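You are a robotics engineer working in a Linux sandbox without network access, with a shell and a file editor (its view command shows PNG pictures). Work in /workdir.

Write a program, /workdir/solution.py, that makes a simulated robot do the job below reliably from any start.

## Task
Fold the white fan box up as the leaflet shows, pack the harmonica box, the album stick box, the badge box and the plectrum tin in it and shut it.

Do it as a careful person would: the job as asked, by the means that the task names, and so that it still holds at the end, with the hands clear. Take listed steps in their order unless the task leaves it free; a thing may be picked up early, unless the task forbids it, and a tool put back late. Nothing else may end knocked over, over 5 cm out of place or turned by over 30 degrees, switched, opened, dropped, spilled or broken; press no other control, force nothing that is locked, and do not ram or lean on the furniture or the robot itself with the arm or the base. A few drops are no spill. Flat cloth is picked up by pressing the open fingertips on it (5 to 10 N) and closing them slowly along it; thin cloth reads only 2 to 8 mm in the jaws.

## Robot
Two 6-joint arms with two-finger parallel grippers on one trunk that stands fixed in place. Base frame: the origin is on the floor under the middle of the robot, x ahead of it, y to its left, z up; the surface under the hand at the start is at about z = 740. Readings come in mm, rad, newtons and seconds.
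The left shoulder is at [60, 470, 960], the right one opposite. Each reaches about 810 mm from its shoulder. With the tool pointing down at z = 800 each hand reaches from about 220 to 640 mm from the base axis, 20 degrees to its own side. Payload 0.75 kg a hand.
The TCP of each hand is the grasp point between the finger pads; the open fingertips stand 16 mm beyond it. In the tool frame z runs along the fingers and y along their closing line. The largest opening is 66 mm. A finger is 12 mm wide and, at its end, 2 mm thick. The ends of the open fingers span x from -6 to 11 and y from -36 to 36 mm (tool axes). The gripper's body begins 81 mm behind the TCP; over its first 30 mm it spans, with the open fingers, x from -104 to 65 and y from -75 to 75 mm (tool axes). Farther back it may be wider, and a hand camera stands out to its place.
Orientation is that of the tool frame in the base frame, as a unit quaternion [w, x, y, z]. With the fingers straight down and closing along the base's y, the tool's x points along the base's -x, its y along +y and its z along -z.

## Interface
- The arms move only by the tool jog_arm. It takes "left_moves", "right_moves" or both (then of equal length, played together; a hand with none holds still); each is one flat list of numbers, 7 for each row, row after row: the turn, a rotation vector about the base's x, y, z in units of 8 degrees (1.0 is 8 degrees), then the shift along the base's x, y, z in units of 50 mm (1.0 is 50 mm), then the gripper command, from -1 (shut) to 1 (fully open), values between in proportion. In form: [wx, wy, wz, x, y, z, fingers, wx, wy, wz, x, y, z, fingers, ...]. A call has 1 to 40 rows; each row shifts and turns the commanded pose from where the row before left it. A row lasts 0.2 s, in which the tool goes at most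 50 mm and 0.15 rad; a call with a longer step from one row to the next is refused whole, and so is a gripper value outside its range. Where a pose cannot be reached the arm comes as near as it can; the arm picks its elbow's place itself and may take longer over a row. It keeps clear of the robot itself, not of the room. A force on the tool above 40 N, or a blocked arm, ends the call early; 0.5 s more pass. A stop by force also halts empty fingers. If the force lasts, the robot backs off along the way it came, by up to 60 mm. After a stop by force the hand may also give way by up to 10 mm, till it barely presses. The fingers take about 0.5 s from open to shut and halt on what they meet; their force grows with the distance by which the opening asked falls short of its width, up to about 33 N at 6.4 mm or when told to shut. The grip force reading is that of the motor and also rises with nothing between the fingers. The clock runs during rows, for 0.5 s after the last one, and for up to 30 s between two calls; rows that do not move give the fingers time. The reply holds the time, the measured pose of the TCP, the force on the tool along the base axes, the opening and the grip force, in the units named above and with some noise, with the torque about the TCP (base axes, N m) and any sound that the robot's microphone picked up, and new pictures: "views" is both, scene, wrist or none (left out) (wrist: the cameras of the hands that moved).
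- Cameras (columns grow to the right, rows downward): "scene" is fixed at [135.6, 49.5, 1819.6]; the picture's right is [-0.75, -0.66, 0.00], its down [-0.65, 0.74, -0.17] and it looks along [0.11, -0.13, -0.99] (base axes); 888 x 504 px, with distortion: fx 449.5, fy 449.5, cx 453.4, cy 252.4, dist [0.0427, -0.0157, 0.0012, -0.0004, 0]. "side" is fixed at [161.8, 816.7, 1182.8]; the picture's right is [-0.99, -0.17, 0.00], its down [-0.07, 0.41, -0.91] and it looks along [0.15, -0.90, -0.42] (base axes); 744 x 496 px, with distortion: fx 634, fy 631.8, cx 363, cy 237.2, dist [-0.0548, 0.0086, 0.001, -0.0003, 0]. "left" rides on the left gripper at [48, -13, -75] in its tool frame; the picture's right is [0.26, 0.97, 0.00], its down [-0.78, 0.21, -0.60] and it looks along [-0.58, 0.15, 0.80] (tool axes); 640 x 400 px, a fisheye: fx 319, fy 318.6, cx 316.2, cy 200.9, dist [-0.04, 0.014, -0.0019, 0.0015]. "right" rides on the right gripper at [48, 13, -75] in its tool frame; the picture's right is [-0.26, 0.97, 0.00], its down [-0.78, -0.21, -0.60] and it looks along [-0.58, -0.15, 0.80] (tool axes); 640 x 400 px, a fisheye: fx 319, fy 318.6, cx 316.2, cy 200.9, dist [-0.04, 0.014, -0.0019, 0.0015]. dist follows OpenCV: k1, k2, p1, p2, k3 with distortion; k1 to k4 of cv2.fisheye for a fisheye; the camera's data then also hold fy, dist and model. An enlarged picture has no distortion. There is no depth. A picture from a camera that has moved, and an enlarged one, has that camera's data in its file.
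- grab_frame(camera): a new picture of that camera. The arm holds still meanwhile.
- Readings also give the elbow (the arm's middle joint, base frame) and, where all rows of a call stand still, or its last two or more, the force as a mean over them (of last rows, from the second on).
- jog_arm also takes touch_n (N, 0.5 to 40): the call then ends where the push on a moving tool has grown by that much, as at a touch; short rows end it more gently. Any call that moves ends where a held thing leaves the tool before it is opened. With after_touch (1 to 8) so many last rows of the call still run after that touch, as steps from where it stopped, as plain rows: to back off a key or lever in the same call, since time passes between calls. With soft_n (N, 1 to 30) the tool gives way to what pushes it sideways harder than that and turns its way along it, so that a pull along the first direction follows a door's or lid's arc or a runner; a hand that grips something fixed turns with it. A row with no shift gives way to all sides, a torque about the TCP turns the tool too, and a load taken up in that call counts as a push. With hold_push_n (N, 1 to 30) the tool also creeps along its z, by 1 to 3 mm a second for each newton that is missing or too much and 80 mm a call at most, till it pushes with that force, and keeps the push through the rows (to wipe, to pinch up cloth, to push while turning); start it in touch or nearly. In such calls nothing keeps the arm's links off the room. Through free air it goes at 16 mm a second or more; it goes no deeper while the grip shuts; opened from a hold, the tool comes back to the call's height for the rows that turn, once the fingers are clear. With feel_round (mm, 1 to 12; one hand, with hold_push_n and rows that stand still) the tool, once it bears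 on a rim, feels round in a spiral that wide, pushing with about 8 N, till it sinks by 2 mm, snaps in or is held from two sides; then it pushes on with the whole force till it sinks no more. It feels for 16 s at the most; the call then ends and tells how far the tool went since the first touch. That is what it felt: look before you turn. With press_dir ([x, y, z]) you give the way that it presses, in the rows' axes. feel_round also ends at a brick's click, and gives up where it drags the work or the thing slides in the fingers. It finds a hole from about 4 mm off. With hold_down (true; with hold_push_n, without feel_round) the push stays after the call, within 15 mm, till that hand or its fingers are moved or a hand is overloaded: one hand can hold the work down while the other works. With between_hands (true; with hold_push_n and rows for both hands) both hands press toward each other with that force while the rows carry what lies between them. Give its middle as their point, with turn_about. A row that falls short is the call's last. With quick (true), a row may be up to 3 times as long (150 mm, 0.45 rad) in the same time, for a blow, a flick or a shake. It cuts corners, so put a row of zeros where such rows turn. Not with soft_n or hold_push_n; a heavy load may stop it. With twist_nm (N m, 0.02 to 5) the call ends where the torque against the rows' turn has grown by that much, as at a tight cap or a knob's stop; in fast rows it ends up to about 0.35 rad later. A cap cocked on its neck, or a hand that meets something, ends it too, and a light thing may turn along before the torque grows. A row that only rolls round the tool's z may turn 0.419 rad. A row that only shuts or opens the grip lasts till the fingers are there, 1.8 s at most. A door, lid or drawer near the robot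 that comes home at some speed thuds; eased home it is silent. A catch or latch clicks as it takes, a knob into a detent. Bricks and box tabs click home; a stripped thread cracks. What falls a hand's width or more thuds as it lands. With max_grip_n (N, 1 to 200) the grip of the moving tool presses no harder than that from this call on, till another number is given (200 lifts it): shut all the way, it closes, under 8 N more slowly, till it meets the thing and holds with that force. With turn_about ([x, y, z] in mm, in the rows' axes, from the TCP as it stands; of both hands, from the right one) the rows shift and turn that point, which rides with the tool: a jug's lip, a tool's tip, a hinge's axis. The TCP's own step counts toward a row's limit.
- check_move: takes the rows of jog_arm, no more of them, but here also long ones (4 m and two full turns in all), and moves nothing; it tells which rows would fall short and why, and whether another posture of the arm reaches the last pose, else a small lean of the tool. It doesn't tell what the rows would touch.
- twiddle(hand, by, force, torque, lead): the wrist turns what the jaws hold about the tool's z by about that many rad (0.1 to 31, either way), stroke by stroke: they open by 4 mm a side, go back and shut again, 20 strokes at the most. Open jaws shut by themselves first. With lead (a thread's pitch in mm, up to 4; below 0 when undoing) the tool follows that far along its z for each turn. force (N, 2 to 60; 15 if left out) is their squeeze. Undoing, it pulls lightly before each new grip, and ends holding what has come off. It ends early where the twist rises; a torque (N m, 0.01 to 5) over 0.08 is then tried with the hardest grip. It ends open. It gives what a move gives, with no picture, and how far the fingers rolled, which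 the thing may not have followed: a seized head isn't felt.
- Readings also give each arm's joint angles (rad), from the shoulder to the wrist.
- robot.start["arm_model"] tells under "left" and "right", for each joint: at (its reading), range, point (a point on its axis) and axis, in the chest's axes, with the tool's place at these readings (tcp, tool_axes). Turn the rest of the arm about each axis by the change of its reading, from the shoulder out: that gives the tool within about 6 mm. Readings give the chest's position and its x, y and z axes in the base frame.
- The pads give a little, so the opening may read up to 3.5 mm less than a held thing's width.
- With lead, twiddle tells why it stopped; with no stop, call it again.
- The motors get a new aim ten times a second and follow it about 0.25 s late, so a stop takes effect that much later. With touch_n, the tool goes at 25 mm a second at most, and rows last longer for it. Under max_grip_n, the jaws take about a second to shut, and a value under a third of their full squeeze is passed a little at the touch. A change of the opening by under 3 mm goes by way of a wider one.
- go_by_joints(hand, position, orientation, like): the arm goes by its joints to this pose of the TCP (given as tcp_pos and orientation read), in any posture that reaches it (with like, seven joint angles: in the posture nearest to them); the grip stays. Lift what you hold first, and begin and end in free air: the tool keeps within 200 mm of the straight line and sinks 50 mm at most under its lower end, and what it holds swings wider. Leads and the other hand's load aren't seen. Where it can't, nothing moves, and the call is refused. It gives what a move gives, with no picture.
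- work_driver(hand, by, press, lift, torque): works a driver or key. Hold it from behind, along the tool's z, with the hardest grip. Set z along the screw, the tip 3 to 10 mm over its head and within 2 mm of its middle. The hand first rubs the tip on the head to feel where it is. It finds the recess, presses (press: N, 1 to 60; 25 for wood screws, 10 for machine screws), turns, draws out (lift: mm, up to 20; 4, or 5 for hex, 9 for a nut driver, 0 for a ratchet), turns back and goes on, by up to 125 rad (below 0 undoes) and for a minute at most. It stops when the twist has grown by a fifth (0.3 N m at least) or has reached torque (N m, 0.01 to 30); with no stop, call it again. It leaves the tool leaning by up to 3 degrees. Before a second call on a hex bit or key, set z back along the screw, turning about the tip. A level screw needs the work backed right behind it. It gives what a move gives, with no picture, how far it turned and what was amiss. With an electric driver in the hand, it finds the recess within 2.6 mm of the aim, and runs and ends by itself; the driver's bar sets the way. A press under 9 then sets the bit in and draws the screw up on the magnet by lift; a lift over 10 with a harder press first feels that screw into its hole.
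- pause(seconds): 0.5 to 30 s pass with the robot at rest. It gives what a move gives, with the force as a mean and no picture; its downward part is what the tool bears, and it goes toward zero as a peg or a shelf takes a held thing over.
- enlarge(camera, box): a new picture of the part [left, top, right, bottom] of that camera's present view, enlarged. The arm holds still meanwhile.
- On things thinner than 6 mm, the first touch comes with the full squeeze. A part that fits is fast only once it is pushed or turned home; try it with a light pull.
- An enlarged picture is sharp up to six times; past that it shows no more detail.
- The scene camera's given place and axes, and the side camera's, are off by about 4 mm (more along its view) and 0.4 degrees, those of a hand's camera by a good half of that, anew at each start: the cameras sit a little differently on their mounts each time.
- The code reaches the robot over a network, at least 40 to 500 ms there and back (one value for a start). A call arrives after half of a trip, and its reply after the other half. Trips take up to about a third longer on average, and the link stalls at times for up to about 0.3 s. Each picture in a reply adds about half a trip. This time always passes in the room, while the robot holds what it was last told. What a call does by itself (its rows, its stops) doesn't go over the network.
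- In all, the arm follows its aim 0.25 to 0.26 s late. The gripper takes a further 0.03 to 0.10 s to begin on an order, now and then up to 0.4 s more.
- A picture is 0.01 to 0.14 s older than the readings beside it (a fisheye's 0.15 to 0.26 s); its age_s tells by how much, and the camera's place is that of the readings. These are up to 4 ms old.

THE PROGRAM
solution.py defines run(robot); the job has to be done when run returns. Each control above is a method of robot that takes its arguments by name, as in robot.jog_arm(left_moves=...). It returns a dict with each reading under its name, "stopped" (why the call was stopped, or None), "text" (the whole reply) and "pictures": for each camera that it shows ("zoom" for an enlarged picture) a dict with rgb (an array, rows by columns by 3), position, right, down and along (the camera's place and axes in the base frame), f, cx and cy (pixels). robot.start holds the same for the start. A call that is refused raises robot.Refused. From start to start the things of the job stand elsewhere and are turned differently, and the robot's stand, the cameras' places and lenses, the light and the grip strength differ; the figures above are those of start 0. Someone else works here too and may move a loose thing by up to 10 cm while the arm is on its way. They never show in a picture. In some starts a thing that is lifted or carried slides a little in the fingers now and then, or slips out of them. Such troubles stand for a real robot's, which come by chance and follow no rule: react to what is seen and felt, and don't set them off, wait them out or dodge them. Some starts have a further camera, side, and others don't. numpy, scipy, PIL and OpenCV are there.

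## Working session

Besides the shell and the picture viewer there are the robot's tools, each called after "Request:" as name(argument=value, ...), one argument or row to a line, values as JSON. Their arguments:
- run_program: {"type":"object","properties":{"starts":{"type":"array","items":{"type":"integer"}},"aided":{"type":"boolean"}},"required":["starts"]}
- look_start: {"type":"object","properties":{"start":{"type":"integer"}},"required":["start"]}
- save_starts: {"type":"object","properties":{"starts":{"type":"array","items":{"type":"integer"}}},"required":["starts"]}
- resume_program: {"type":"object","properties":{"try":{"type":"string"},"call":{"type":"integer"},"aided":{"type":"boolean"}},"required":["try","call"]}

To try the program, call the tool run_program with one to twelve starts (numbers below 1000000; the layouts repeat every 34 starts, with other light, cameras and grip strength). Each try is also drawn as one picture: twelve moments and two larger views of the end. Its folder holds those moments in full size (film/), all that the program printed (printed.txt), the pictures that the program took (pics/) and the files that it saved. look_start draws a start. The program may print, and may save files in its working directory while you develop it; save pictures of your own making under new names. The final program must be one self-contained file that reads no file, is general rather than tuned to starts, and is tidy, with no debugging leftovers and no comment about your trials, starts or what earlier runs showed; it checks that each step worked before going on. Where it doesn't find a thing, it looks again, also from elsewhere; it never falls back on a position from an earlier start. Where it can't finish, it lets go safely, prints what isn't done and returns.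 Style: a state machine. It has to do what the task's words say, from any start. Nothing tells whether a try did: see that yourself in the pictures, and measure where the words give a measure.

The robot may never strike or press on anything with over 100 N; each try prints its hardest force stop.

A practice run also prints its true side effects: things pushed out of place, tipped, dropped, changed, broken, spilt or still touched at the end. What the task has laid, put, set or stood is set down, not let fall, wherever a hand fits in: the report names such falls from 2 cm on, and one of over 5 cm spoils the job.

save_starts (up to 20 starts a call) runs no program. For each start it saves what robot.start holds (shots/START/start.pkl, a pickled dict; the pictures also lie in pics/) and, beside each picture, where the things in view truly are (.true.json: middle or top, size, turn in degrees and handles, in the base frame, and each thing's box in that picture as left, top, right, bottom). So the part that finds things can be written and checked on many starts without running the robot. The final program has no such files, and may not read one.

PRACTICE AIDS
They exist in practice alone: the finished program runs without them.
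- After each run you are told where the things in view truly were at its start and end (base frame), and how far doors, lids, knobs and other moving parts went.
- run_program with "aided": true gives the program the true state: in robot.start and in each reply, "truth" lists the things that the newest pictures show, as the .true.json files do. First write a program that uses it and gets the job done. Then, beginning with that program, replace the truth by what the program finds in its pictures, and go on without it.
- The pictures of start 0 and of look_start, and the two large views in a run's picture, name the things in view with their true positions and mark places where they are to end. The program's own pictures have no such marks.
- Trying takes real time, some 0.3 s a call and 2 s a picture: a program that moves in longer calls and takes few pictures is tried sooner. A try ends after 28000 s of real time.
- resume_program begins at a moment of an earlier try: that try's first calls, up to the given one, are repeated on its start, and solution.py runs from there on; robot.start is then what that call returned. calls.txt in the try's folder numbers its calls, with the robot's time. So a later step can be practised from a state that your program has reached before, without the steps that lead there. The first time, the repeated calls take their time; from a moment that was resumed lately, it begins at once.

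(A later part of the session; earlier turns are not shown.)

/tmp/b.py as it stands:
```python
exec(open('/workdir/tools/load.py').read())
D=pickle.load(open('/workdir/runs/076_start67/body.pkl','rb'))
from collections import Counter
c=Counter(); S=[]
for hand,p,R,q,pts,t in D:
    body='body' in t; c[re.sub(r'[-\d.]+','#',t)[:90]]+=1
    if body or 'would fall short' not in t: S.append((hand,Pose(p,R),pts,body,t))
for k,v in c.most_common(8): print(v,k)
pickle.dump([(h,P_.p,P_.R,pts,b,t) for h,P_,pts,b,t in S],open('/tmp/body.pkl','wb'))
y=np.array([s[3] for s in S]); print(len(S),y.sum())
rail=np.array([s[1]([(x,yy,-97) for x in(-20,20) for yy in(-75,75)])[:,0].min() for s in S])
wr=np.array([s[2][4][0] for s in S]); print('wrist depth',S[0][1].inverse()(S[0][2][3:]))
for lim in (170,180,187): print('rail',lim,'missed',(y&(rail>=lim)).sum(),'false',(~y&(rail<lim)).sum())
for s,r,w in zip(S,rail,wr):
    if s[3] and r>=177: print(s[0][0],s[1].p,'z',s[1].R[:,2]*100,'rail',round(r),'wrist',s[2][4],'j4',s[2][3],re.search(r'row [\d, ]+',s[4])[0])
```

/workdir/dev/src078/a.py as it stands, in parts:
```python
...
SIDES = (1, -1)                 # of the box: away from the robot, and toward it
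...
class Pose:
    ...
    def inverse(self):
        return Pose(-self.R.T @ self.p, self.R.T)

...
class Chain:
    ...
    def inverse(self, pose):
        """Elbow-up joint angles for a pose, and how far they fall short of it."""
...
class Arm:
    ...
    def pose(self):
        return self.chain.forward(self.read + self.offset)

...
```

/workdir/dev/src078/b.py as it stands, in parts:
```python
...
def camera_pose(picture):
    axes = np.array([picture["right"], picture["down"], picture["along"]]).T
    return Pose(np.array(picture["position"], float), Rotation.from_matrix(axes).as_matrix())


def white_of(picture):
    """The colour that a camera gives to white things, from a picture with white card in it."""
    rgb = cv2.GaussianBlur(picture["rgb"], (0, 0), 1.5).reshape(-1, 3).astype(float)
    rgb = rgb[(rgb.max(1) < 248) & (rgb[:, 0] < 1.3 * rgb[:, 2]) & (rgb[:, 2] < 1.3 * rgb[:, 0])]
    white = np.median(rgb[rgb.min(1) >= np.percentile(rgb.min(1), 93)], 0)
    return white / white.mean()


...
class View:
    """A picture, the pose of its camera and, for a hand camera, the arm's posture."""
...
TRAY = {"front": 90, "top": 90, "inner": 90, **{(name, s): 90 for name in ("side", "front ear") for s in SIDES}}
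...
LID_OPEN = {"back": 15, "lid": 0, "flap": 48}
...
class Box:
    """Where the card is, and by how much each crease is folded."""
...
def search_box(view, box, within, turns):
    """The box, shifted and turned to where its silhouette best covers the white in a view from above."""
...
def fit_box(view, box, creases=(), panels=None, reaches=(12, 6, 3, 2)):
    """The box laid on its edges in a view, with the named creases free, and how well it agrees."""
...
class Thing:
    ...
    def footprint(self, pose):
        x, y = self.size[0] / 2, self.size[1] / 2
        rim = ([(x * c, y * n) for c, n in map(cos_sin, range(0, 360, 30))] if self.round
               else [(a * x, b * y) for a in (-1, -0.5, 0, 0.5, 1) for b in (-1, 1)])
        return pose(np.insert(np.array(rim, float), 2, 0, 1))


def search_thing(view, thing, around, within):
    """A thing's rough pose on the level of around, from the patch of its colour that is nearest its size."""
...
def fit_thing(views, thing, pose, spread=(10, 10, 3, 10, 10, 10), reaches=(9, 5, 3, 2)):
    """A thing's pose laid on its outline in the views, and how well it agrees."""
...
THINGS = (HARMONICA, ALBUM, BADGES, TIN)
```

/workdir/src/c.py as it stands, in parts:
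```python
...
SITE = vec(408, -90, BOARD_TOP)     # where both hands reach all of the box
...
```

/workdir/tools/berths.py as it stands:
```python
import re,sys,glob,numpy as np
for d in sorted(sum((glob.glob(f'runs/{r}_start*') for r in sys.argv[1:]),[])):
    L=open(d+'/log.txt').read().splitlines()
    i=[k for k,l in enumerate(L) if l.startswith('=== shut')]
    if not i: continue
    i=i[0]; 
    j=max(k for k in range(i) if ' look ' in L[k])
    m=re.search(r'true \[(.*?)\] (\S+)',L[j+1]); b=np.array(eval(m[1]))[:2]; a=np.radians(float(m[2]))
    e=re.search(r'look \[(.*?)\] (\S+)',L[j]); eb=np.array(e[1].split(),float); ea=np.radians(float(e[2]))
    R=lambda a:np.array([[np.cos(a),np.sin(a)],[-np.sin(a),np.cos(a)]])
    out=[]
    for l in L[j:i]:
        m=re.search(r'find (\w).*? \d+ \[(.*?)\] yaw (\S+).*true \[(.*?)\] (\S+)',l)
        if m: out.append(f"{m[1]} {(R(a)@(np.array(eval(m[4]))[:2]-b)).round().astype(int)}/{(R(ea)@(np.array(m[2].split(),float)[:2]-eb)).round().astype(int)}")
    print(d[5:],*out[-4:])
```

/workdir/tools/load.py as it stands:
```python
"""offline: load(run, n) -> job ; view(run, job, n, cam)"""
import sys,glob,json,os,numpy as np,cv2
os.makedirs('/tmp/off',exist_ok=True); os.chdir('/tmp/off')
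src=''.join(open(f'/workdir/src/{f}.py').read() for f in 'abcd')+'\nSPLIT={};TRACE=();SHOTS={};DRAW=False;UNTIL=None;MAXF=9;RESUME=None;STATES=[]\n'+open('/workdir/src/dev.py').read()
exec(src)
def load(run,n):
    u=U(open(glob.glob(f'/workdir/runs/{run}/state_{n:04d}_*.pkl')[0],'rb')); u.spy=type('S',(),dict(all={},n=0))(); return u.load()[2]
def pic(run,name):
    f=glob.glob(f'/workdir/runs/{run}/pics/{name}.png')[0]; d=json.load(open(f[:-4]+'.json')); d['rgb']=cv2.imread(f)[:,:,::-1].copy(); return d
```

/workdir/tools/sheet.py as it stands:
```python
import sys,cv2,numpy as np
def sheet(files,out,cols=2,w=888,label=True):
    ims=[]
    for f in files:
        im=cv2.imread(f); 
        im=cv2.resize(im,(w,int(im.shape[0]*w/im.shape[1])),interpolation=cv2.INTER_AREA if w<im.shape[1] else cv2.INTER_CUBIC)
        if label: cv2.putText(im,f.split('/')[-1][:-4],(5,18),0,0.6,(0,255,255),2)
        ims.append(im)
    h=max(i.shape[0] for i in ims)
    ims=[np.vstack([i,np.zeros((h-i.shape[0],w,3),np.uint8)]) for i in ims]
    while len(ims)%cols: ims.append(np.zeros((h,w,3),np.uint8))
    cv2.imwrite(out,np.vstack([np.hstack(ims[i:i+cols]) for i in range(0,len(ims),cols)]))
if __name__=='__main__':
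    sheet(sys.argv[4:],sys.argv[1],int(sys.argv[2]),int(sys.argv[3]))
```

```bash
cd /workdir; cat src/b.py
```

```text
# ---------------------------------------------------------------- pictures

def camera_pose(picture):
    axes = np.array([picture["right"], picture["down"], picture["along"]]).T
    return Pose(np.array(picture["position"], float), Rotation.from_matrix(axes).as_matrix())


def white_of(picture):
    """The colour that a camera gives to white things, from a picture with white card in it."""
    rgb = cv2.GaussianBlur(picture["rgb"], (0, 0), 1.5).reshape(-1, 3).astype(float)
    rgb = rgb[(rgb.max(1) < 248) & (rgb[:, 0] < 1.3 * rgb[:, 2]) & (rgb[:, 2] < 1.3 * rgb[:, 0])]
    white = np.median(rgb[rgb.min(1) >= np.percentile(rgb.min(1), 93)], 0)
    return white / white.mean()


def ramp(value, low, high):
    return np.clip((value - low) / (high - low), 0, 1)


def sample(image, uv):
    uv = np.asarray(uv, np.float32)
    flat = uv.reshape(len(uv), -1, 2)
    return cv2.remap(image, flat[..., 0], flat[..., 1], cv2.INTER_LINEAR).reshape(uv.shape[:-1])


class View:
    """A picture, the pose of its camera and, for a hand camera, the arm's posture."""

    def __init__(self, picture, pose, white, hand=None, joints=None, seat=None):
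        self.picture, self.pose, self.white = picture, pose, white
        self.hand, self.joints, self.seat = hand, joints, seat
        self.size = picture["rgb"].shape[1::-1]
        self.cache = {}

    def project(self, points, pose=None):
        x, y, z = np.moveaxis((pose or self.pose).inverse()(points), -1, 0)
        camera, d = self.picture, self.picture.get("dist")
        if camera.get("model") == "fisheye":
            r = np.maximum(np.hypot(x, y), 1e-9)
            a = np.arctan2(r, z)
            k = a * (1 + a**2 * (d[0] + a**2 * (d[1] + a**2 * (d[2] + a**2 * d[3])))) / r
            x, y = x * k, y * k
        else:
            x, y = x / np.maximum(z, 1), y / np.maximum(z, 1)
            if d is not None:
                r = np.minimum(x * x + y * y, 2)
                k = 1 + r * (d[0] + r * (d[1] + r * d[4]))
                x, y = (x * k + 2 * d[2] * x * y + d[3] * (r + 2 * x * x),
                        y * k + 2 * d[3] * x * y + d[2] * (r + 2 * y * y))
        return np.stack([x * camera["f"] + camera["cx"], y * camera.get("fy", camera["f"]) + camera["cy"]], -1)

    def maps(self, colour):
        """How much each pixel has this colour, how much it is background, and the level that steps between them."""
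        if colour not in self.cache:
            rgb = cv2.GaussianBlur(self.picture["rgb"].astype(np.float32), (0, 0), 0.7) / self.white
            r, g, b = np.moveaxis(np.log(rgb + 8), -1, 0)
            lit = ramp(rgb.max(2), 55, 85)
            if colour == "white":
                inside = ramp(r - b, 0.22, 0.12) * ramp(rgb.min(2), 85, 115)
                outside = ramp(r - b, 0.16, 0.26) * ramp(rgb[..., 0], 35, 55)
                level = rgb[..., 2] / 120
            else:
                inside = {"blue": lambda: ramp(b - r, 0.1, 0.5) * ramp(b - g, 0, 0.2),
                          "green": lambda: ramp(g - r, 0.05, 0.35) * ramp(g - b, 0.03, 0.15),
                          "yellow": lambda: ramp(g - b - (r - g), 0.35, 0.7) * ramp(r - g, -0.15, -0.05),
                          "red": lambda: ramp(r - g - 0.6 * (g - b), 0.15, 0.4)}[colour]()
                inside = inside * ramp(rgb.max(2), 22, 36)
                outside, level = (1 - inside) * lit, inside
            self.cache[colour] = [np.ascontiguousarray(m, np.float32) for m in (inside, outside, level)]
        return self.cache[colour]

    def ground(self, colour, corner, shape, step, height):
        """The colour's map as seen from straight above: +1 on it, -1 on background, 0 where hidden."""
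        grid = np.stack([*np.indices(shape) * step + np.reshape(corner, (2, 1, 1)), np.full(shape, height)], -1)
        inside, outside, _ = self.maps(colour)
        return sample(inside - outside, self.project(grid))

    def normals(self, points, along, outward):
        uv = self.project(points)
        tangent = self.project(points + along) - uv
        normal = tangent[:, ::-1] * [1, -1] / np.maximum(np.linalg.norm(tangent, axis=1), 1e-6)[:, None]
        across = ((self.project(points + outward) - uv) * normal).sum(1)
        return uv, normal * np.sign(across)[:, None]

    def steps(self, colour, uv, normal, offsets):
        """How clearly the colour ends at these pixel offsets across each edge."""
        inside, outside, level = self.maps(colour)
        at = uv[:, None] + offsets[..., None] * normal[:, None]
        n = normal[:, None]
        return (np.clip(sample(level, at - n) - sample(level, at + n), 0, None)
                * np.minimum(sample(inside, at - 2 * n), sample(inside, at - 3.5 * n))
                * np.maximum(sample(outside, at + 2 * n), sample(outside, at + 3.5 * n)))

    def match(self, colour, edges, reach):
        """Look for the model's edges within reach (mm) of where they should be."""
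        uv, normal = self.normals(*edges)
        scale = self.picture["f"] / np.linalg.norm(edges[0] - self.pose.p, axis=1)
        count = int(np.clip(reach * np.median(scale), 4, 60))
        span = np.linspace(-1, 1, 2 * count + 1)
        offsets = np.maximum(reach * scale, 2.5)[:, None] * span
        steps = self.steps(colour, uv, normal, offsets)
        best = np.clip((steps * (1 - 0.6 * span**2)).argmax(1), 1, 2 * count - 1)
        rows = np.arange(len(uv))
        a, b, c = (steps[rows, best + k] for k in (-1, 0, 1))
        shift = offsets[rows, best] + (offsets[:, 1] - offsets[:, 0]) * np.clip(
            (c - a) / np.maximum(2 * (2 * b - a - c), 1e-3), -1, 1)
        found = b > 0.12
        inside, outside, _ = self.maps(colour)
        seen = sample(inside + outside, uv[:, None] + np.array([-3, 3])[:, None] * normal[:, None]).min(1) > 0.5
        return Match(found, (uv + shift[:, None] * normal)[found], normal[found], scale[found],
                     int((seen | found).sum()))


@dataclass
class Match:
    found: np.ndarray
    uv: np.ndarray
    normal: np.ndarray
    scale: np.ndarray       # pixels a mm
    seen: int               # edge points that nothing hides

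    def misfit(self, uv):
        """Distances from the model's edge points, in units of their uncertainty."""
        return ((uv - self.uv) * self.normal).sum(1) / np.hypot(0.6, 0.4 * self.scale)


def fit(views, colour, model, spread, reaches, camera=lambda view, x: view.pose):
    """Parameters, expected within spread of zero, that lay a model's edges on those in the views.

    model(x, eye) gives the edges that show from eye and a function that places their points for
    other parameters. Returns the parameters, the matches and the share of visible edges that agree.
    """
    x = np.zeros(len(spread))
    for reach in reaches:
        pairs = []
        for view in views:
            placed = View(view.picture, camera(view, x), view.white)
            placed.cache = view.cache
            edges, place = model(x, placed.pose.p)
            if len(edges[0]):
                pairs.append((view, placed.match(colour, edges, reach), place))

        def misfit(x):
            return np.concatenate([[]] + [match.misfit(view.project(place(x)[match.found], camera(view, x)))
                                          for view, match, place in pairs])

        def residuals(x, soft=max(1.0, reach / 4)):
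            e = misfit(x) / soft
            return np.concatenate([soft * np.sign(e) * np.sqrt(np.log1p(e * e)) / 2, x / spread])

        x = least_squares(residuals, x, x_scale=spread, max_nfev=8, method="trf").x
    agree = int((abs(misfit(x)) < 2.5).sum())
    return x, agree, agree / max(1, sum(match.seen for _, match, _ in pairs))


# ---------------------------------------------------------------- the card

CARD = 3.0      # thickness


def mirrored(half):
    return half + [(-x, y) for x, y in half[::-1]]


class Panel:
    """A piece of the blank: its outline when flat, and the crease on which it turns upward."""

    def __init__(self, parent, pivot, axis, outline):
        self.parent, self.pivot, self.axis = parent, vec(*pivot, CARD / 2), axis
        self.outline = np.array(outline, float)
        if cv2.contourArea(self.outline.astype(np.float32), True) < 0:
            self.outline = self.outline[::-1]
        ends = list(zip(self.outline, np.roll(self.outline, -1, 0)))
        self.inward = np.array([[*unit((a[1] - b[1], b[0] - a[0])), 0] for a, b in ends])
        points = [(a + (b - a) * (i + 0.5) / n, k) for k, (a, b) in enumerate(ends)
                  for n in [int(norm(b - a) / 5)] for i in range(n)]
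        self.points = np.array([[*p, CARD / 2] for p, _ in points]).reshape(-1, 3)
        self.outward = -self.inward[[k for _, k in points]]

    def holds(self, points):
        """Which points of the flat blank lie on this panel, whose outline is all but convex."""
        return (((points[:, None, :2] - self.outline) * self.inward[:, :2]).sum(2) > -0.3).all(1)


def blank_panels():
    """The panels by name, with their side for those that come in pairs."""
    panels = {"floor": Panel(None, (0, 0), X, mirrored([(89, -71), (89, 72)])),
              "front": Panel("floor", (0, -71), -X, mirrored([(90, -122), (90, -71)])),
              "top": Panel("front", (0, -122), -X, mirrored([(85.2, -129), (85.5, -122)])),
              "inner": Panel("top", (0, -129), -X, mirrored([(82.6, -178.2), (85.2, -129)])),
              "back": Panel("floor", (0, 72), X, mirrored([(88.7, 72), (88.7, 123)])),
              "lid": Panel("back", (0, 123), X, mirrored([(85, 123), (85, 256)])),
              "flap": Panel("lid", (0, 256), X, mirrored([(79, 256), (67.3, 297.7)]))}
    for s in SIDES:
        def side(*outline):
            return [(s * x, y) for x, y in outline]
        panels["tab", s] = Panel("inner", (0, -178.2), -X, side(
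            (33.5, -181.3), (63.8, -181.3), (67, -178.2), (31, -178.2)))
        panels["side", s] = Panel("floor", (s * 89, 0), -s * Y, side(
            (89, -68.2), (139.4, -68.2), (139.4, 68.6), (89, 68.6)))
        panels["front ear", s] = Panel(("side", s), (0, -68.2), -X, side(
            (92.2, -68.2), (92.2, -128), (127.4, -128), (137.4, -108.4), (137.4, -68.2)))
        panels["back ear", s] = Panel(("side", s), (0, 68.6), X, side(
            (92.3, 68.6), (92.3, 126), (127.5, 126), (137.6, 105.4), (137.4, 68.6)))
        panels["wing", s] = Panel("lid", (s * 84.5, 0), -s * Y, side(
            (85, 128.6), (92.2, 130.3), (101, 135.7), (109.7, 145.2), (117.7, 157.3),
            (127, 175.3), (127, 232), (85, 248)))
    return panels


PANELS = blank_panels()

# Crease angles of the shapes that the box takes: the tray locked or sprung open, and the lid.
TRAY = {"front": 90, "top": 90, "inner": 90, **{(name, s): 90 for name in ("side", "front ear") for s in SIDES}}
SPRUNG = {"front": 52, "top": 45, "inner": 25,
          **{("side", s): 67 for s in SIDES}, **{("front ear", s): 78 for s in SIDES}}
LID_OPEN = {"back": 15, "lid": 0, "flap": 48}
LID_AJAR = {"back": 48, "lid": 40, "flap": 53}
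LID_SHUT = {"back": 87, "lid": 90, "flap": 90}


@dataclass
class Box:
    """Where the card is, and by how much each crease is folded."""
    pose: Pose
    angles: dict = field(default_factory=dict)

    def folded(self, angles):
        return Box(self.pose, {**self.angles, **angles})

    def frames(self):
        frames = {None: self.pose}
        for name, panel in PANELS.items():
            frames[name] = frames[panel.parent]
            if self.angles.get(name):
                R = turn(panel.axis, self.angles[name])
                frames[name] = frames[name] @ Pose(panel.pivot - R @ panel.pivot, R)
        del frames[None]
        return frames

    def corners(self):
        return np.vstack([frame(np.insert(PANELS[name].outline, 2, CARD, 1)) for name, frame in self.frames().items()])

    def edges(self, eye, names=None):
        """The borders of the white faces that show from eye, and a function that places them on another Box."""
        frames, parts = self.frames(), []
        for name in names or PANELS:
            panel, sight = PANELS[name], frames[name].inverse()(eye)
            if abs(sight[2]) > 0.08 * norm(sight[:2] - panel.outline.mean(0)):
                parts.append((name, panel.points + Z * np.sign(sight[2]) * CARD / 2, panel.outward))
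        if not parts:
            return (np.zeros((0, 3)),) * 3, None

        def place(box):
            frames = box.frames()
            return np.vstack([frames[name](points) for name, points, _ in parts])

        points = place(self)
        outward = np.vstack([out @ frames[name].R.T for name, _, out in parts])
        along = np.vstack([np.cross(Z, out) @ frames[name].R.T for name, _, out in parts])
        keep = np.ones(len(points), bool)
        for name, frame in frames.items():
            origin, target = frame.inverse()(eye), frame.inverse()(points + 1.5 * outward)
            way = target - origin
            face = CARD / 2 + np.sign(origin[2]) * CARD / 2
            t = (face - origin[2]) / np.where(abs(way[:, 2]) > 1e-6, way[:, 2], 1e-6)
            behind = (t - 1) * np.linalg.norm(way, axis=1)
            keep &= ~(PANELS[name].holds(origin + t[:, None] * way) & (t > 0) & (behind < 6))
        return (points[keep], along[keep], outward[keep]), lambda box: place(box)[keep]


def with_margin(points, margin):
    return np.vstack([points + margin * way for way in (X, -X, Y, -Y)])


def on_board(pose, x):
    """A pose shifted by x[0], x[1] and turned by x[2] about the upright."""
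    return pose.nudged(vec(x[0], x[1], 0, 0, 0, x[2]))


def search_box(view, box, within, turns):
    """The box, shifted and turned to where its silhouette best covers the white in a view from above."""
    step, best = 3.0, (-np.inf, None)
    for angle in turns:
        trial = Box(on_board(box.pose, (0, 0, angle)), box.angles)
        shadows = []
        for name, frame in trial.frames().items():
            way = frame(np.insert(PANELS[name].outline, 2, CARD, 1)) - view.pose.p
            shadows.append((view.pose.p + way * (box.pose.p[2] + CARD - view.pose.p[2]) / way[:, 2:])[:, :2])
        low, high = np.vstack(shadows).min(0) - 24, np.vstack(shadows).max(0) + 24
        mask = np.zeros(((high - low) / step).astype(int), np.uint8)
        for shadow in shadows:
            cv2.fillPoly(mask, [np.round((shadow - low)[:, ::-1] / step * 16).astype(np.int32)], 1, shift=4)
        template = 2.5 * (mask - cv2.dilate(mask, np.ones((11, 11), np.uint8)).astype(np.float32)) + mask
        count = int(within / step)
        ground = view.ground("white", low - count * step, np.add(mask.shape, 2 * count), step, box.pose.p[2] + CARD)
        _, score, _, (j, i) = cv2.minMaxLoc(cv2.matchTemplate(ground, template, cv2.TM_CCORR))
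        if score > best[0]:
            best = score, Box(Pose(trial.pose.p + step * vec(i - count, j - count, 0), trial.pose.R), box.angles)
    return best[1]


def fit_box(view, box, creases=(), panels=None, reaches=(12, 6, 3, 2)):
    """The box laid on its edges in a view, with the named creases free, and how well it agrees."""
    def changed(x):
        return Box(on_board(box.pose, x), {**box.angles, **{
            name: box.angles.get(name, 0) + change for name, change in zip(creases, x[3:])}})

    def model(x, eye):
        edges, place = changed(x).edges(eye, panels)
        return edges, lambda x: place(changed(x))

    x, count, share = fit([view], "white", model, vec(15, 15, 4, *[12] * len(creases)), reaches)
    return changed(x), count, share


def white_share(view, box, angles):
    """How much white shows where the box would reach beyond its silhouette if it had these angles."""
    def silhouette(box):
        mask = np.zeros(view.size[::-1], np.uint8)
        for name, frame in box.frames().items():
            cv2.fillPoly(mask, [view.project(frame(np.insert(PANELS[name].outline, 2, CARD, 1))).astype(np.int32)], 1)
        return mask

    margin = int(8 * view.picture["f"] / norm(box.pose.p - view.pose.p)) + 1
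    beyond = silhouette(box.folded(angles)) > cv2.dilate(silhouette(box), np.ones((margin, margin), np.uint8))
    white, background, _ = (m[beyond].sum() for m in view.maps("white"))
    return white / (white + background + 0.05 * beyond.sum() + 20)


def board_far_edge(view, blank):
    """The X, in the frame of the blank where it first lay, at which the brown board gives way to the table."""
    xs, ys = np.arange(130.0, 215), np.r_[-330:-220:4, 270:450:4]
    uv = view.project(blank.pose(np.stack([*np.meshgrid(xs, ys, indexing="ij"), np.zeros((len(xs), len(ys)))], -1)))
    red = sample(view.picture["rgb"][..., 0].astype(np.float32), uv)
    return xs[4:-4][np.median(red[8:] - red[:-8], axis=1).argmax()]


def fit_rig(rig, blank, above, views):
    """Fit the arms' joint offsets, the cameras' mounts and the blank's place to views of the flat blank."""
    def changed(x):
        return Box(blank.pose.nudged(vec(*x[:3], 0, 0, x[3])))

    def unpack(x, hand):
        first = 10 + 12 * HANDS.index(hand)
        arm = rig.arms[hand]
        return arm.offset + np.radians(x[first:first + 6]), arm.mount + x[first + 6:first + 12]

    def camera(view, x):
        if view.hand is None:
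            return view.pose.nudged(x[4:10])
        offset, mount = unpack(x, view.hand)
        return rig.arms[view.hand].chain.forward(view.joints + offset) @ view.seat.nudged(mount)

    def model(x, eye):
        edges, _ = changed(x).edges(eye)
        points = changed(x).pose.inverse()(edges[0])
        return edges, lambda x: changed(x).pose(points)

    spread = vec(15, 15, 0.5, 2, 4, 4, 6, 0.4, 0.4, 0.4, *[2, 2, 2, 2, 2, 2, 2, 2, 2.5, 0.25, 0.25, 0.25] * 2)
    x, _, share = fit([above, *views], "white", model, spread, (30, 20, 12, 7, 4, 2.5), camera)
    rig.scene_fix = camera(above, x) @ camera_pose(above.picture).inverse()
    for hand, arm in rig.arms.items():
        arm.offset, arm.mount = unpack(x, hand)
    return changed(x), share


# ---------------------------------------------------------------- the things to pack

@dataclass(eq=False)
class Thing:
    name: str
    colour: str
    size: tuple             # along its x, y and z as it lies; the jaws close along its y
    round: bool = False

    def toppled(self):
        """The same thing rolled over onto its long side, or back."""
        return replace(self, size=(self.size[0], self.size[2], self.size[1]))

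    def edges(self, pose, eye):
        """Its coloured outline as seen from eye, and the same points in its own frame."""
        half, sight = vec(*self.size) / 2 - 0.2, pose.inverse()(eye)
        if self.round:
            outward = np.array([[*cos_sin(a), 0] for a in range(0, 360, 8)])
            points, along = outward * half + Z * half, np.cross(Z, outward)
        else:
            rows = []
            for k, (i, j) in enumerate(((1, 2), (2, 0), (0, 1))):
                for a, b in ((1, 1), (1, -1), (-1, 1), (-1, -1)):
                    first, second = a * sight[i] > half[i], b * sight[j] > half[j]
                    if first != second:
                        u, v, w = a * np.eye(3)[i], b * np.eye(3)[j], np.eye(3)[k]
                        rows += [((u + v) * half + t * w, w, v if first else u)
                                 for t in np.arange(2 - half[k], half[k] - 1, 3)]
            points, along, outward = np.swapaxes(rows, 0, 1)
        return (pose(points), along @ pose.R.T, outward @ pose.R.T), points

    def footprint(self, pose):
        x, y = self.size[0] / 2, self.size[1] / 2
        rim = ([(x * c, y * n) for c, n in map(cos_sin, range(0, 360, 30))] if self.round
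               else [(a * x, b * y) for a in (-1, -0.5, 0, 0.5, 1) for b in (-1, 1)])
        return pose(np.insert(np.array(rim, float), 2, 0, 1))


def search_thing(view, thing, around, within):
    """A thing's rough pose on the level of around, from the patch of its colour that is nearest its size."""
    step, (length, width, height) = 1.5, thing.size
    corner = around[:2] - within
    ground = view.ground(thing.colour, corner, (2 * np.asarray(within) / step).astype(int), step, around[2] + height)
    mask = cv2.morphologyEx((ground > 0.2).astype(np.uint8), cv2.MORPH_CLOSE, np.ones((7, 7), np.uint8))
    cv2.drawContours(mask, cv2.findContours(mask, cv2.RETR_EXTERNAL, cv2.CHAIN_APPROX_SIMPLE)[0], -1, 1, -1)
    mask = cv2.morphologyEx(mask, cv2.MORPH_OPEN, np.ones((3, 3), np.uint8))
    best = 0.75, None
    for contour in cv2.findContours(mask, cv2.RETR_EXTERNAL, cv2.CHAIN_APPROX_SIMPLE)[0]:
        a, b, c, _ = cv2.boxPoints(cv2.minAreaRect(contour))[:, ::-1] * step + corner
        short, long = sorted((b - a, c - b), key=norm)
        error = abs(np.log(norm(long) / (length + 2))) + abs(np.log(norm(short) / (width + 3)))
        if error < best[0]:
            best = error, Pose(vec(*(a + c) / 2, around[2] + height / 2), rot(Z * np.arctan2(long[1], long[0])))
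    return best[1]


def fit_thing(views, thing, pose, spread=(10, 10, 3, 10, 10, 10), reaches=(9, 5, 3, 2)):
    """A thing's pose laid on its outline in the views, and how well it agrees."""
    def model(x, eye):
        edges, points = thing.edges(pose.nudged(x), eye)
        return edges, lambda x: pose.nudged(x)(points)

    x, count, share = fit(views, thing.colour, model, vec(*spread), reaches)
    return pose.nudged(x), count, share


HARMONICA = Thing("harmonica box", "blue", (104, 32, 22))
ALBUM = Thing("album stick box", "yellow", (70, 30, 18))
BADGES = Thing("badge box", "green", (44, 44, 18))
TIN = Thing("plectrum tin", "red", (49, 49, 18), round=True)
THINGS = (HARMONICA, ALBUM, BADGES, TIN)
```

```bash
cd /workdir/runs/078_start109/pics; python3 ../../../tools/sheet.py /tmp/s1.png 4 480 315_zoom.png 319_right.png 334_scene.png 335_zoom.png 349_right.png 355_zoom.png 403_zoom.png 405_zoom.png 414_right.png 422_zoom.png 431_right.png 437_zoom.png 438_right.png 445_zoom.png 453_right.png 455_right.png 461_zoom.png 462_zoom.png 466_right.png 476_zoom.png
```

```text
(no output)
```

View /tmp/s1.png

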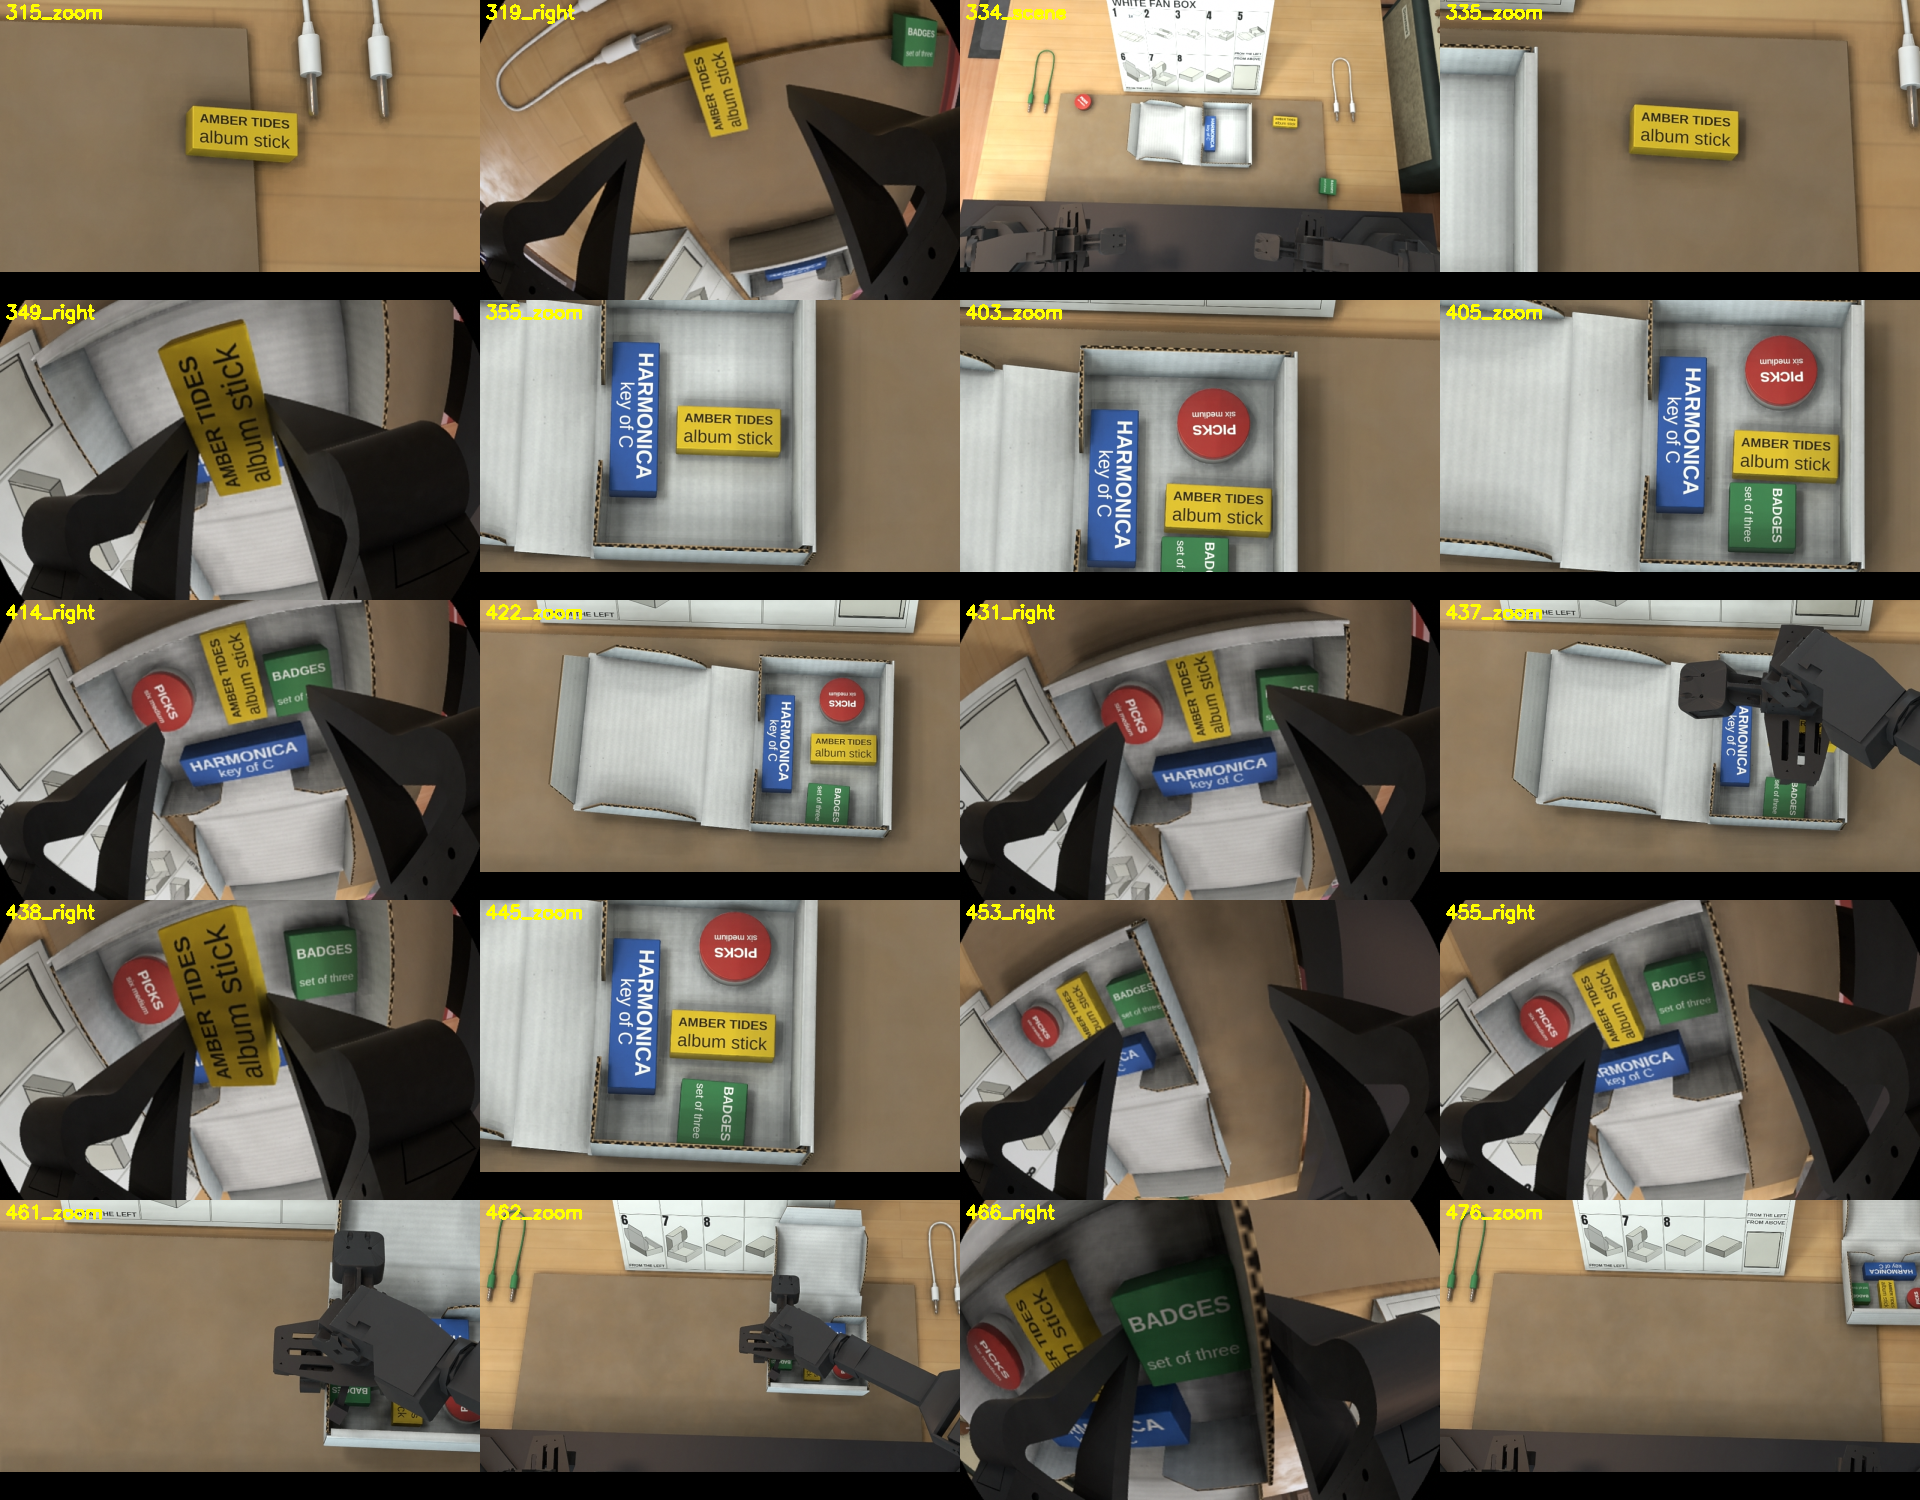

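```bash
cd /workdir; cat > tools/inbox.py <<'EOF'
"""inbox.py RUN pic_box pic_things...: things in the box frame"""
exec(open('/workdir/tools/load.py').read())
run=sys.argv[1]
sc=json.load(open(glob.glob(f'/workdir/runs/{run}/pics/*_scene.json')[0])); sc['rgb']=cv2.imread(glob.glob(f'/workdir/runs/{run}/pics/*_scene.png')[0])[:,:,::-1].copy()
white=white_of(sc)
def V(n):
    p=pic(run,n); return View(p,camera_pose(p),white)
A={**TRAY,**LID_OPEN,**{('back ear',s):90 for s in SIDES},**{('wing',s):88 for s in SIDES}}
for n in sys.argv[2:]:
    v=V(n); b=search_box(v,Box(Pose(SITE.copy(),np.eye(3)),A),120,range(-15,16,3)); b,c,s=fit_box(v,b)
    out=[]
    for t in THINGS:
        r=search_thing(v,t,b.pose.p,(120,120))
        if r is None: continue
        p,cc,ss=fit_thing([v],t,r,(10,10,1,2,2,10)); rim=b.pose.inverse()(t.footprint(p))
        out.append(f"{t.name[0]} X{rim[:,0].min():.0f}..{rim[:,0].max():.0f} Y{rim[:,1].min():.0f}..{rim[:,1].max():.0f}")
    print(n,b.pose.p.round(),c,round(s,2),*out,sep=' | ')
EOF
python3 tools/inbox.py 078_start110 419_zoom 420_zoom 437_zoom 454_zoom; python3 tools/inbox.py 078_start109 356_zoom 380_zoom 404_zoom 422_zoom 446_zoom; python3 tools/berths.py 077 075
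```

```text
419_zoom | [ 396. -100.  749.] | 160 | 0.52 | h X-49..55 Y30..62 | a X-28..6 Y-55..16 | b X-77..-33 Y-30..14 | p X20..69 Y-41..8
420_zoom | [395. -36. 749.] | 42 | 0.31 | h X-49..56 Y-34..-2 | a X-27..7 Y-119..-48 | b X-76..-32 Y-94..-50 | p X21..70 Y-106..-57
437_zoom | [ 392. -100.  749.] | 170 | 0.54 | h X-49..55 Y30..62 | a X-28..6 Y-55..16 | b X-76..-32 Y-29..15 | p X20..69 Y-41..8
454_zoom | [ 389. -101.  749.] | 177 | 0.57 | h X-49..55 Y30..62 | a X-20..13 Y-55..16 | b X-90..-45 Y-25..19 | p X33..82 Y-42..7
356_zoom | [384. -82. 749.] | 250 | 0.63 | h X-47..57 Y30..62 | a X-17..14 Y-53..18
380_zoom | [384. -82. 749.] | 252 | 0.63 | h X-47..57 Y30..62 | a X-17..14 Y-53..18 | b X-72..-28 Y-31..13
404_zoom | [384. -82. 749.] | 249 | 0.62 | h X-47..57 Y30..62 | a X-24..8 Y-60..11 | b X-72..-28 Y-31..13 | p X25..74 Y-45..4
422_zoom | [378. -83. 749.] | 249 | 0.62 | h X-47..57 Y30..62 | a X-14..17 Y-59..11 | b X-84..-38 Y-32..14 | p X31..80 Y-45..4
446_zoom | [379. -83. 749.] | 248 | 0.62 | h X-47..57 Y30..62 | a X-21..10 Y-49..21 | b X-84..-38 Y-32..14 | p X31..80 Y-45..4
075_start10 h [ 8 47]/[ 7 48] a [ -3 -17]/[ -4 -15] b [-52 -11]/[-53  -9] p [ 54 -16]/[ 53 -15]
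075_start16 h [ 6 48]/[ 6 48] a [ -5 -18]/[ -4 -18] b [-52 -10]/[-52 -10] p [ 48 -14]/[ 47 -12]
075_start17 h [ 4 43]/[ 4 44] a [ -4 -17]/[ -5 -16] b [-53 -13]/[-53 -12] p [ 50 -15]/[ 49 -14]
075_start28 h [ 4 43]/[ 5 45] a [ -3 -16]/[ -2 -14] b [-51 -12]/[-50 -11] p [ 53 -19]/[ 54 -17]
075_start29 h [ 4 44]/[ 4 44] a [ -3 -16]/[ -3 -16] b [-52 -10]/[-52 -10] p [ 55 -16]/[ 55 -16]
075_start36 h [ 2 52]/[ 2 45] a [ -7 -19]/[ -7 -25] b [-50  -6]/[-50 -12] p [ 48 -10]/[ 47 -16]
075_start41 h [ 4 45]/[ 4 45] a [ -5 -17]/[ -5 -17] b [-53 -10]/[-53  -9] p [ 54 -19]/[ 53 -19]
075_start44 h [ 2 43]/[ 4 45] a [ -5 -16]/[ -4 -14] b [-53 -11]/[-50  -9] p [ 53 -17]/[ 53 -16]
075_start45 h [ 3 41]/[ 4 42] a [ -4 -17]/[ -4 -15] b [-51 -12]/[-50 -10] p [ 51 -14]/[ 50 -13]
075_start49 h [ 5 47]/[ 6 48] a [ -7 -13]/[ -6 -13] b [-52 -10]/[-51 -10] p [ 49 -12]/[ 49 -11]
075_start50 h [ 4 45]/[ 2 46] a [ -4 -17]/[ -5 -16] b [-53 -11]/[-54 -10] p [ 50 -17]/[ 49 -15]
077_start36 h [ 4 45]/[ 4 47] a [ -2 -18]/[ -2 -16] b [-52 -14]/[-52 -12] p [ 52 -18]/[ 52 -16]
077_start67 h [ 4 45]/[ 4 45] a [ -4 -14]/[ -4 -14] b [-51  -9]/[-50  -9] p [ 53 -21]/[ 52 -20]
077_start69 h [ 4 43]/[ 3 44] a [ -4 -15]/[ -6 -14] b [-50 -12]/[-51 -11] p [ 51 -15]/[ 49 -15]
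077_start73 h [ 4 42]/[ 4 43] a [ -5 -18]/[ -5 -17] b [-51 -12]/[-51 -11] p [ 49 -13]/[ 49 -13]
077_start81 h [ 5 45]/[ 6 46] a [ -5 -14]/[ -4 -13] b [-51  -9]/[-50  -8] p [ 53 -15]/[ 53 -14]
077_start86 h [ 6 46]/[ 7 47] a [ -6 -19]/[ -6 -18] b [-49 -13]/[-48 -11] p [ 51 -18]/[ 51 -18]
077_start88 h [ 2 43]/[ 3 44] a [ -2 -15]/[ -1 -14] b [-51 -12]/[-50 -11] p [ 56 -19]/[ 56 -17]
077_start89 h [ 5 43]/[ 5 44] a [ -5 -17]/[ -4 -16] b [-52 -12]/[-51 -12] p [ 49 -13]/[ 49 -11]
077_start90 h [ 4 43]/[ 4 43] a [ -2 -17]/[ -2 -16] b [-50 -12]/[-50 -11] p [ 55 -18]/[ 55 -17]
077_start92 h [ 6 43]/[ 6 43] a [ -5 -15]/[ -4 -15] b [-50 -13]/[-49 -13] p [ 47 -15]/[ 47 -15]
077_start93 h [ 5 46]/[ 4 47] a [ -5 -18]/[ -6 -17] b [-51 -12]/[-51 -11] p [ 49 -13]/[ 48 -11]
```

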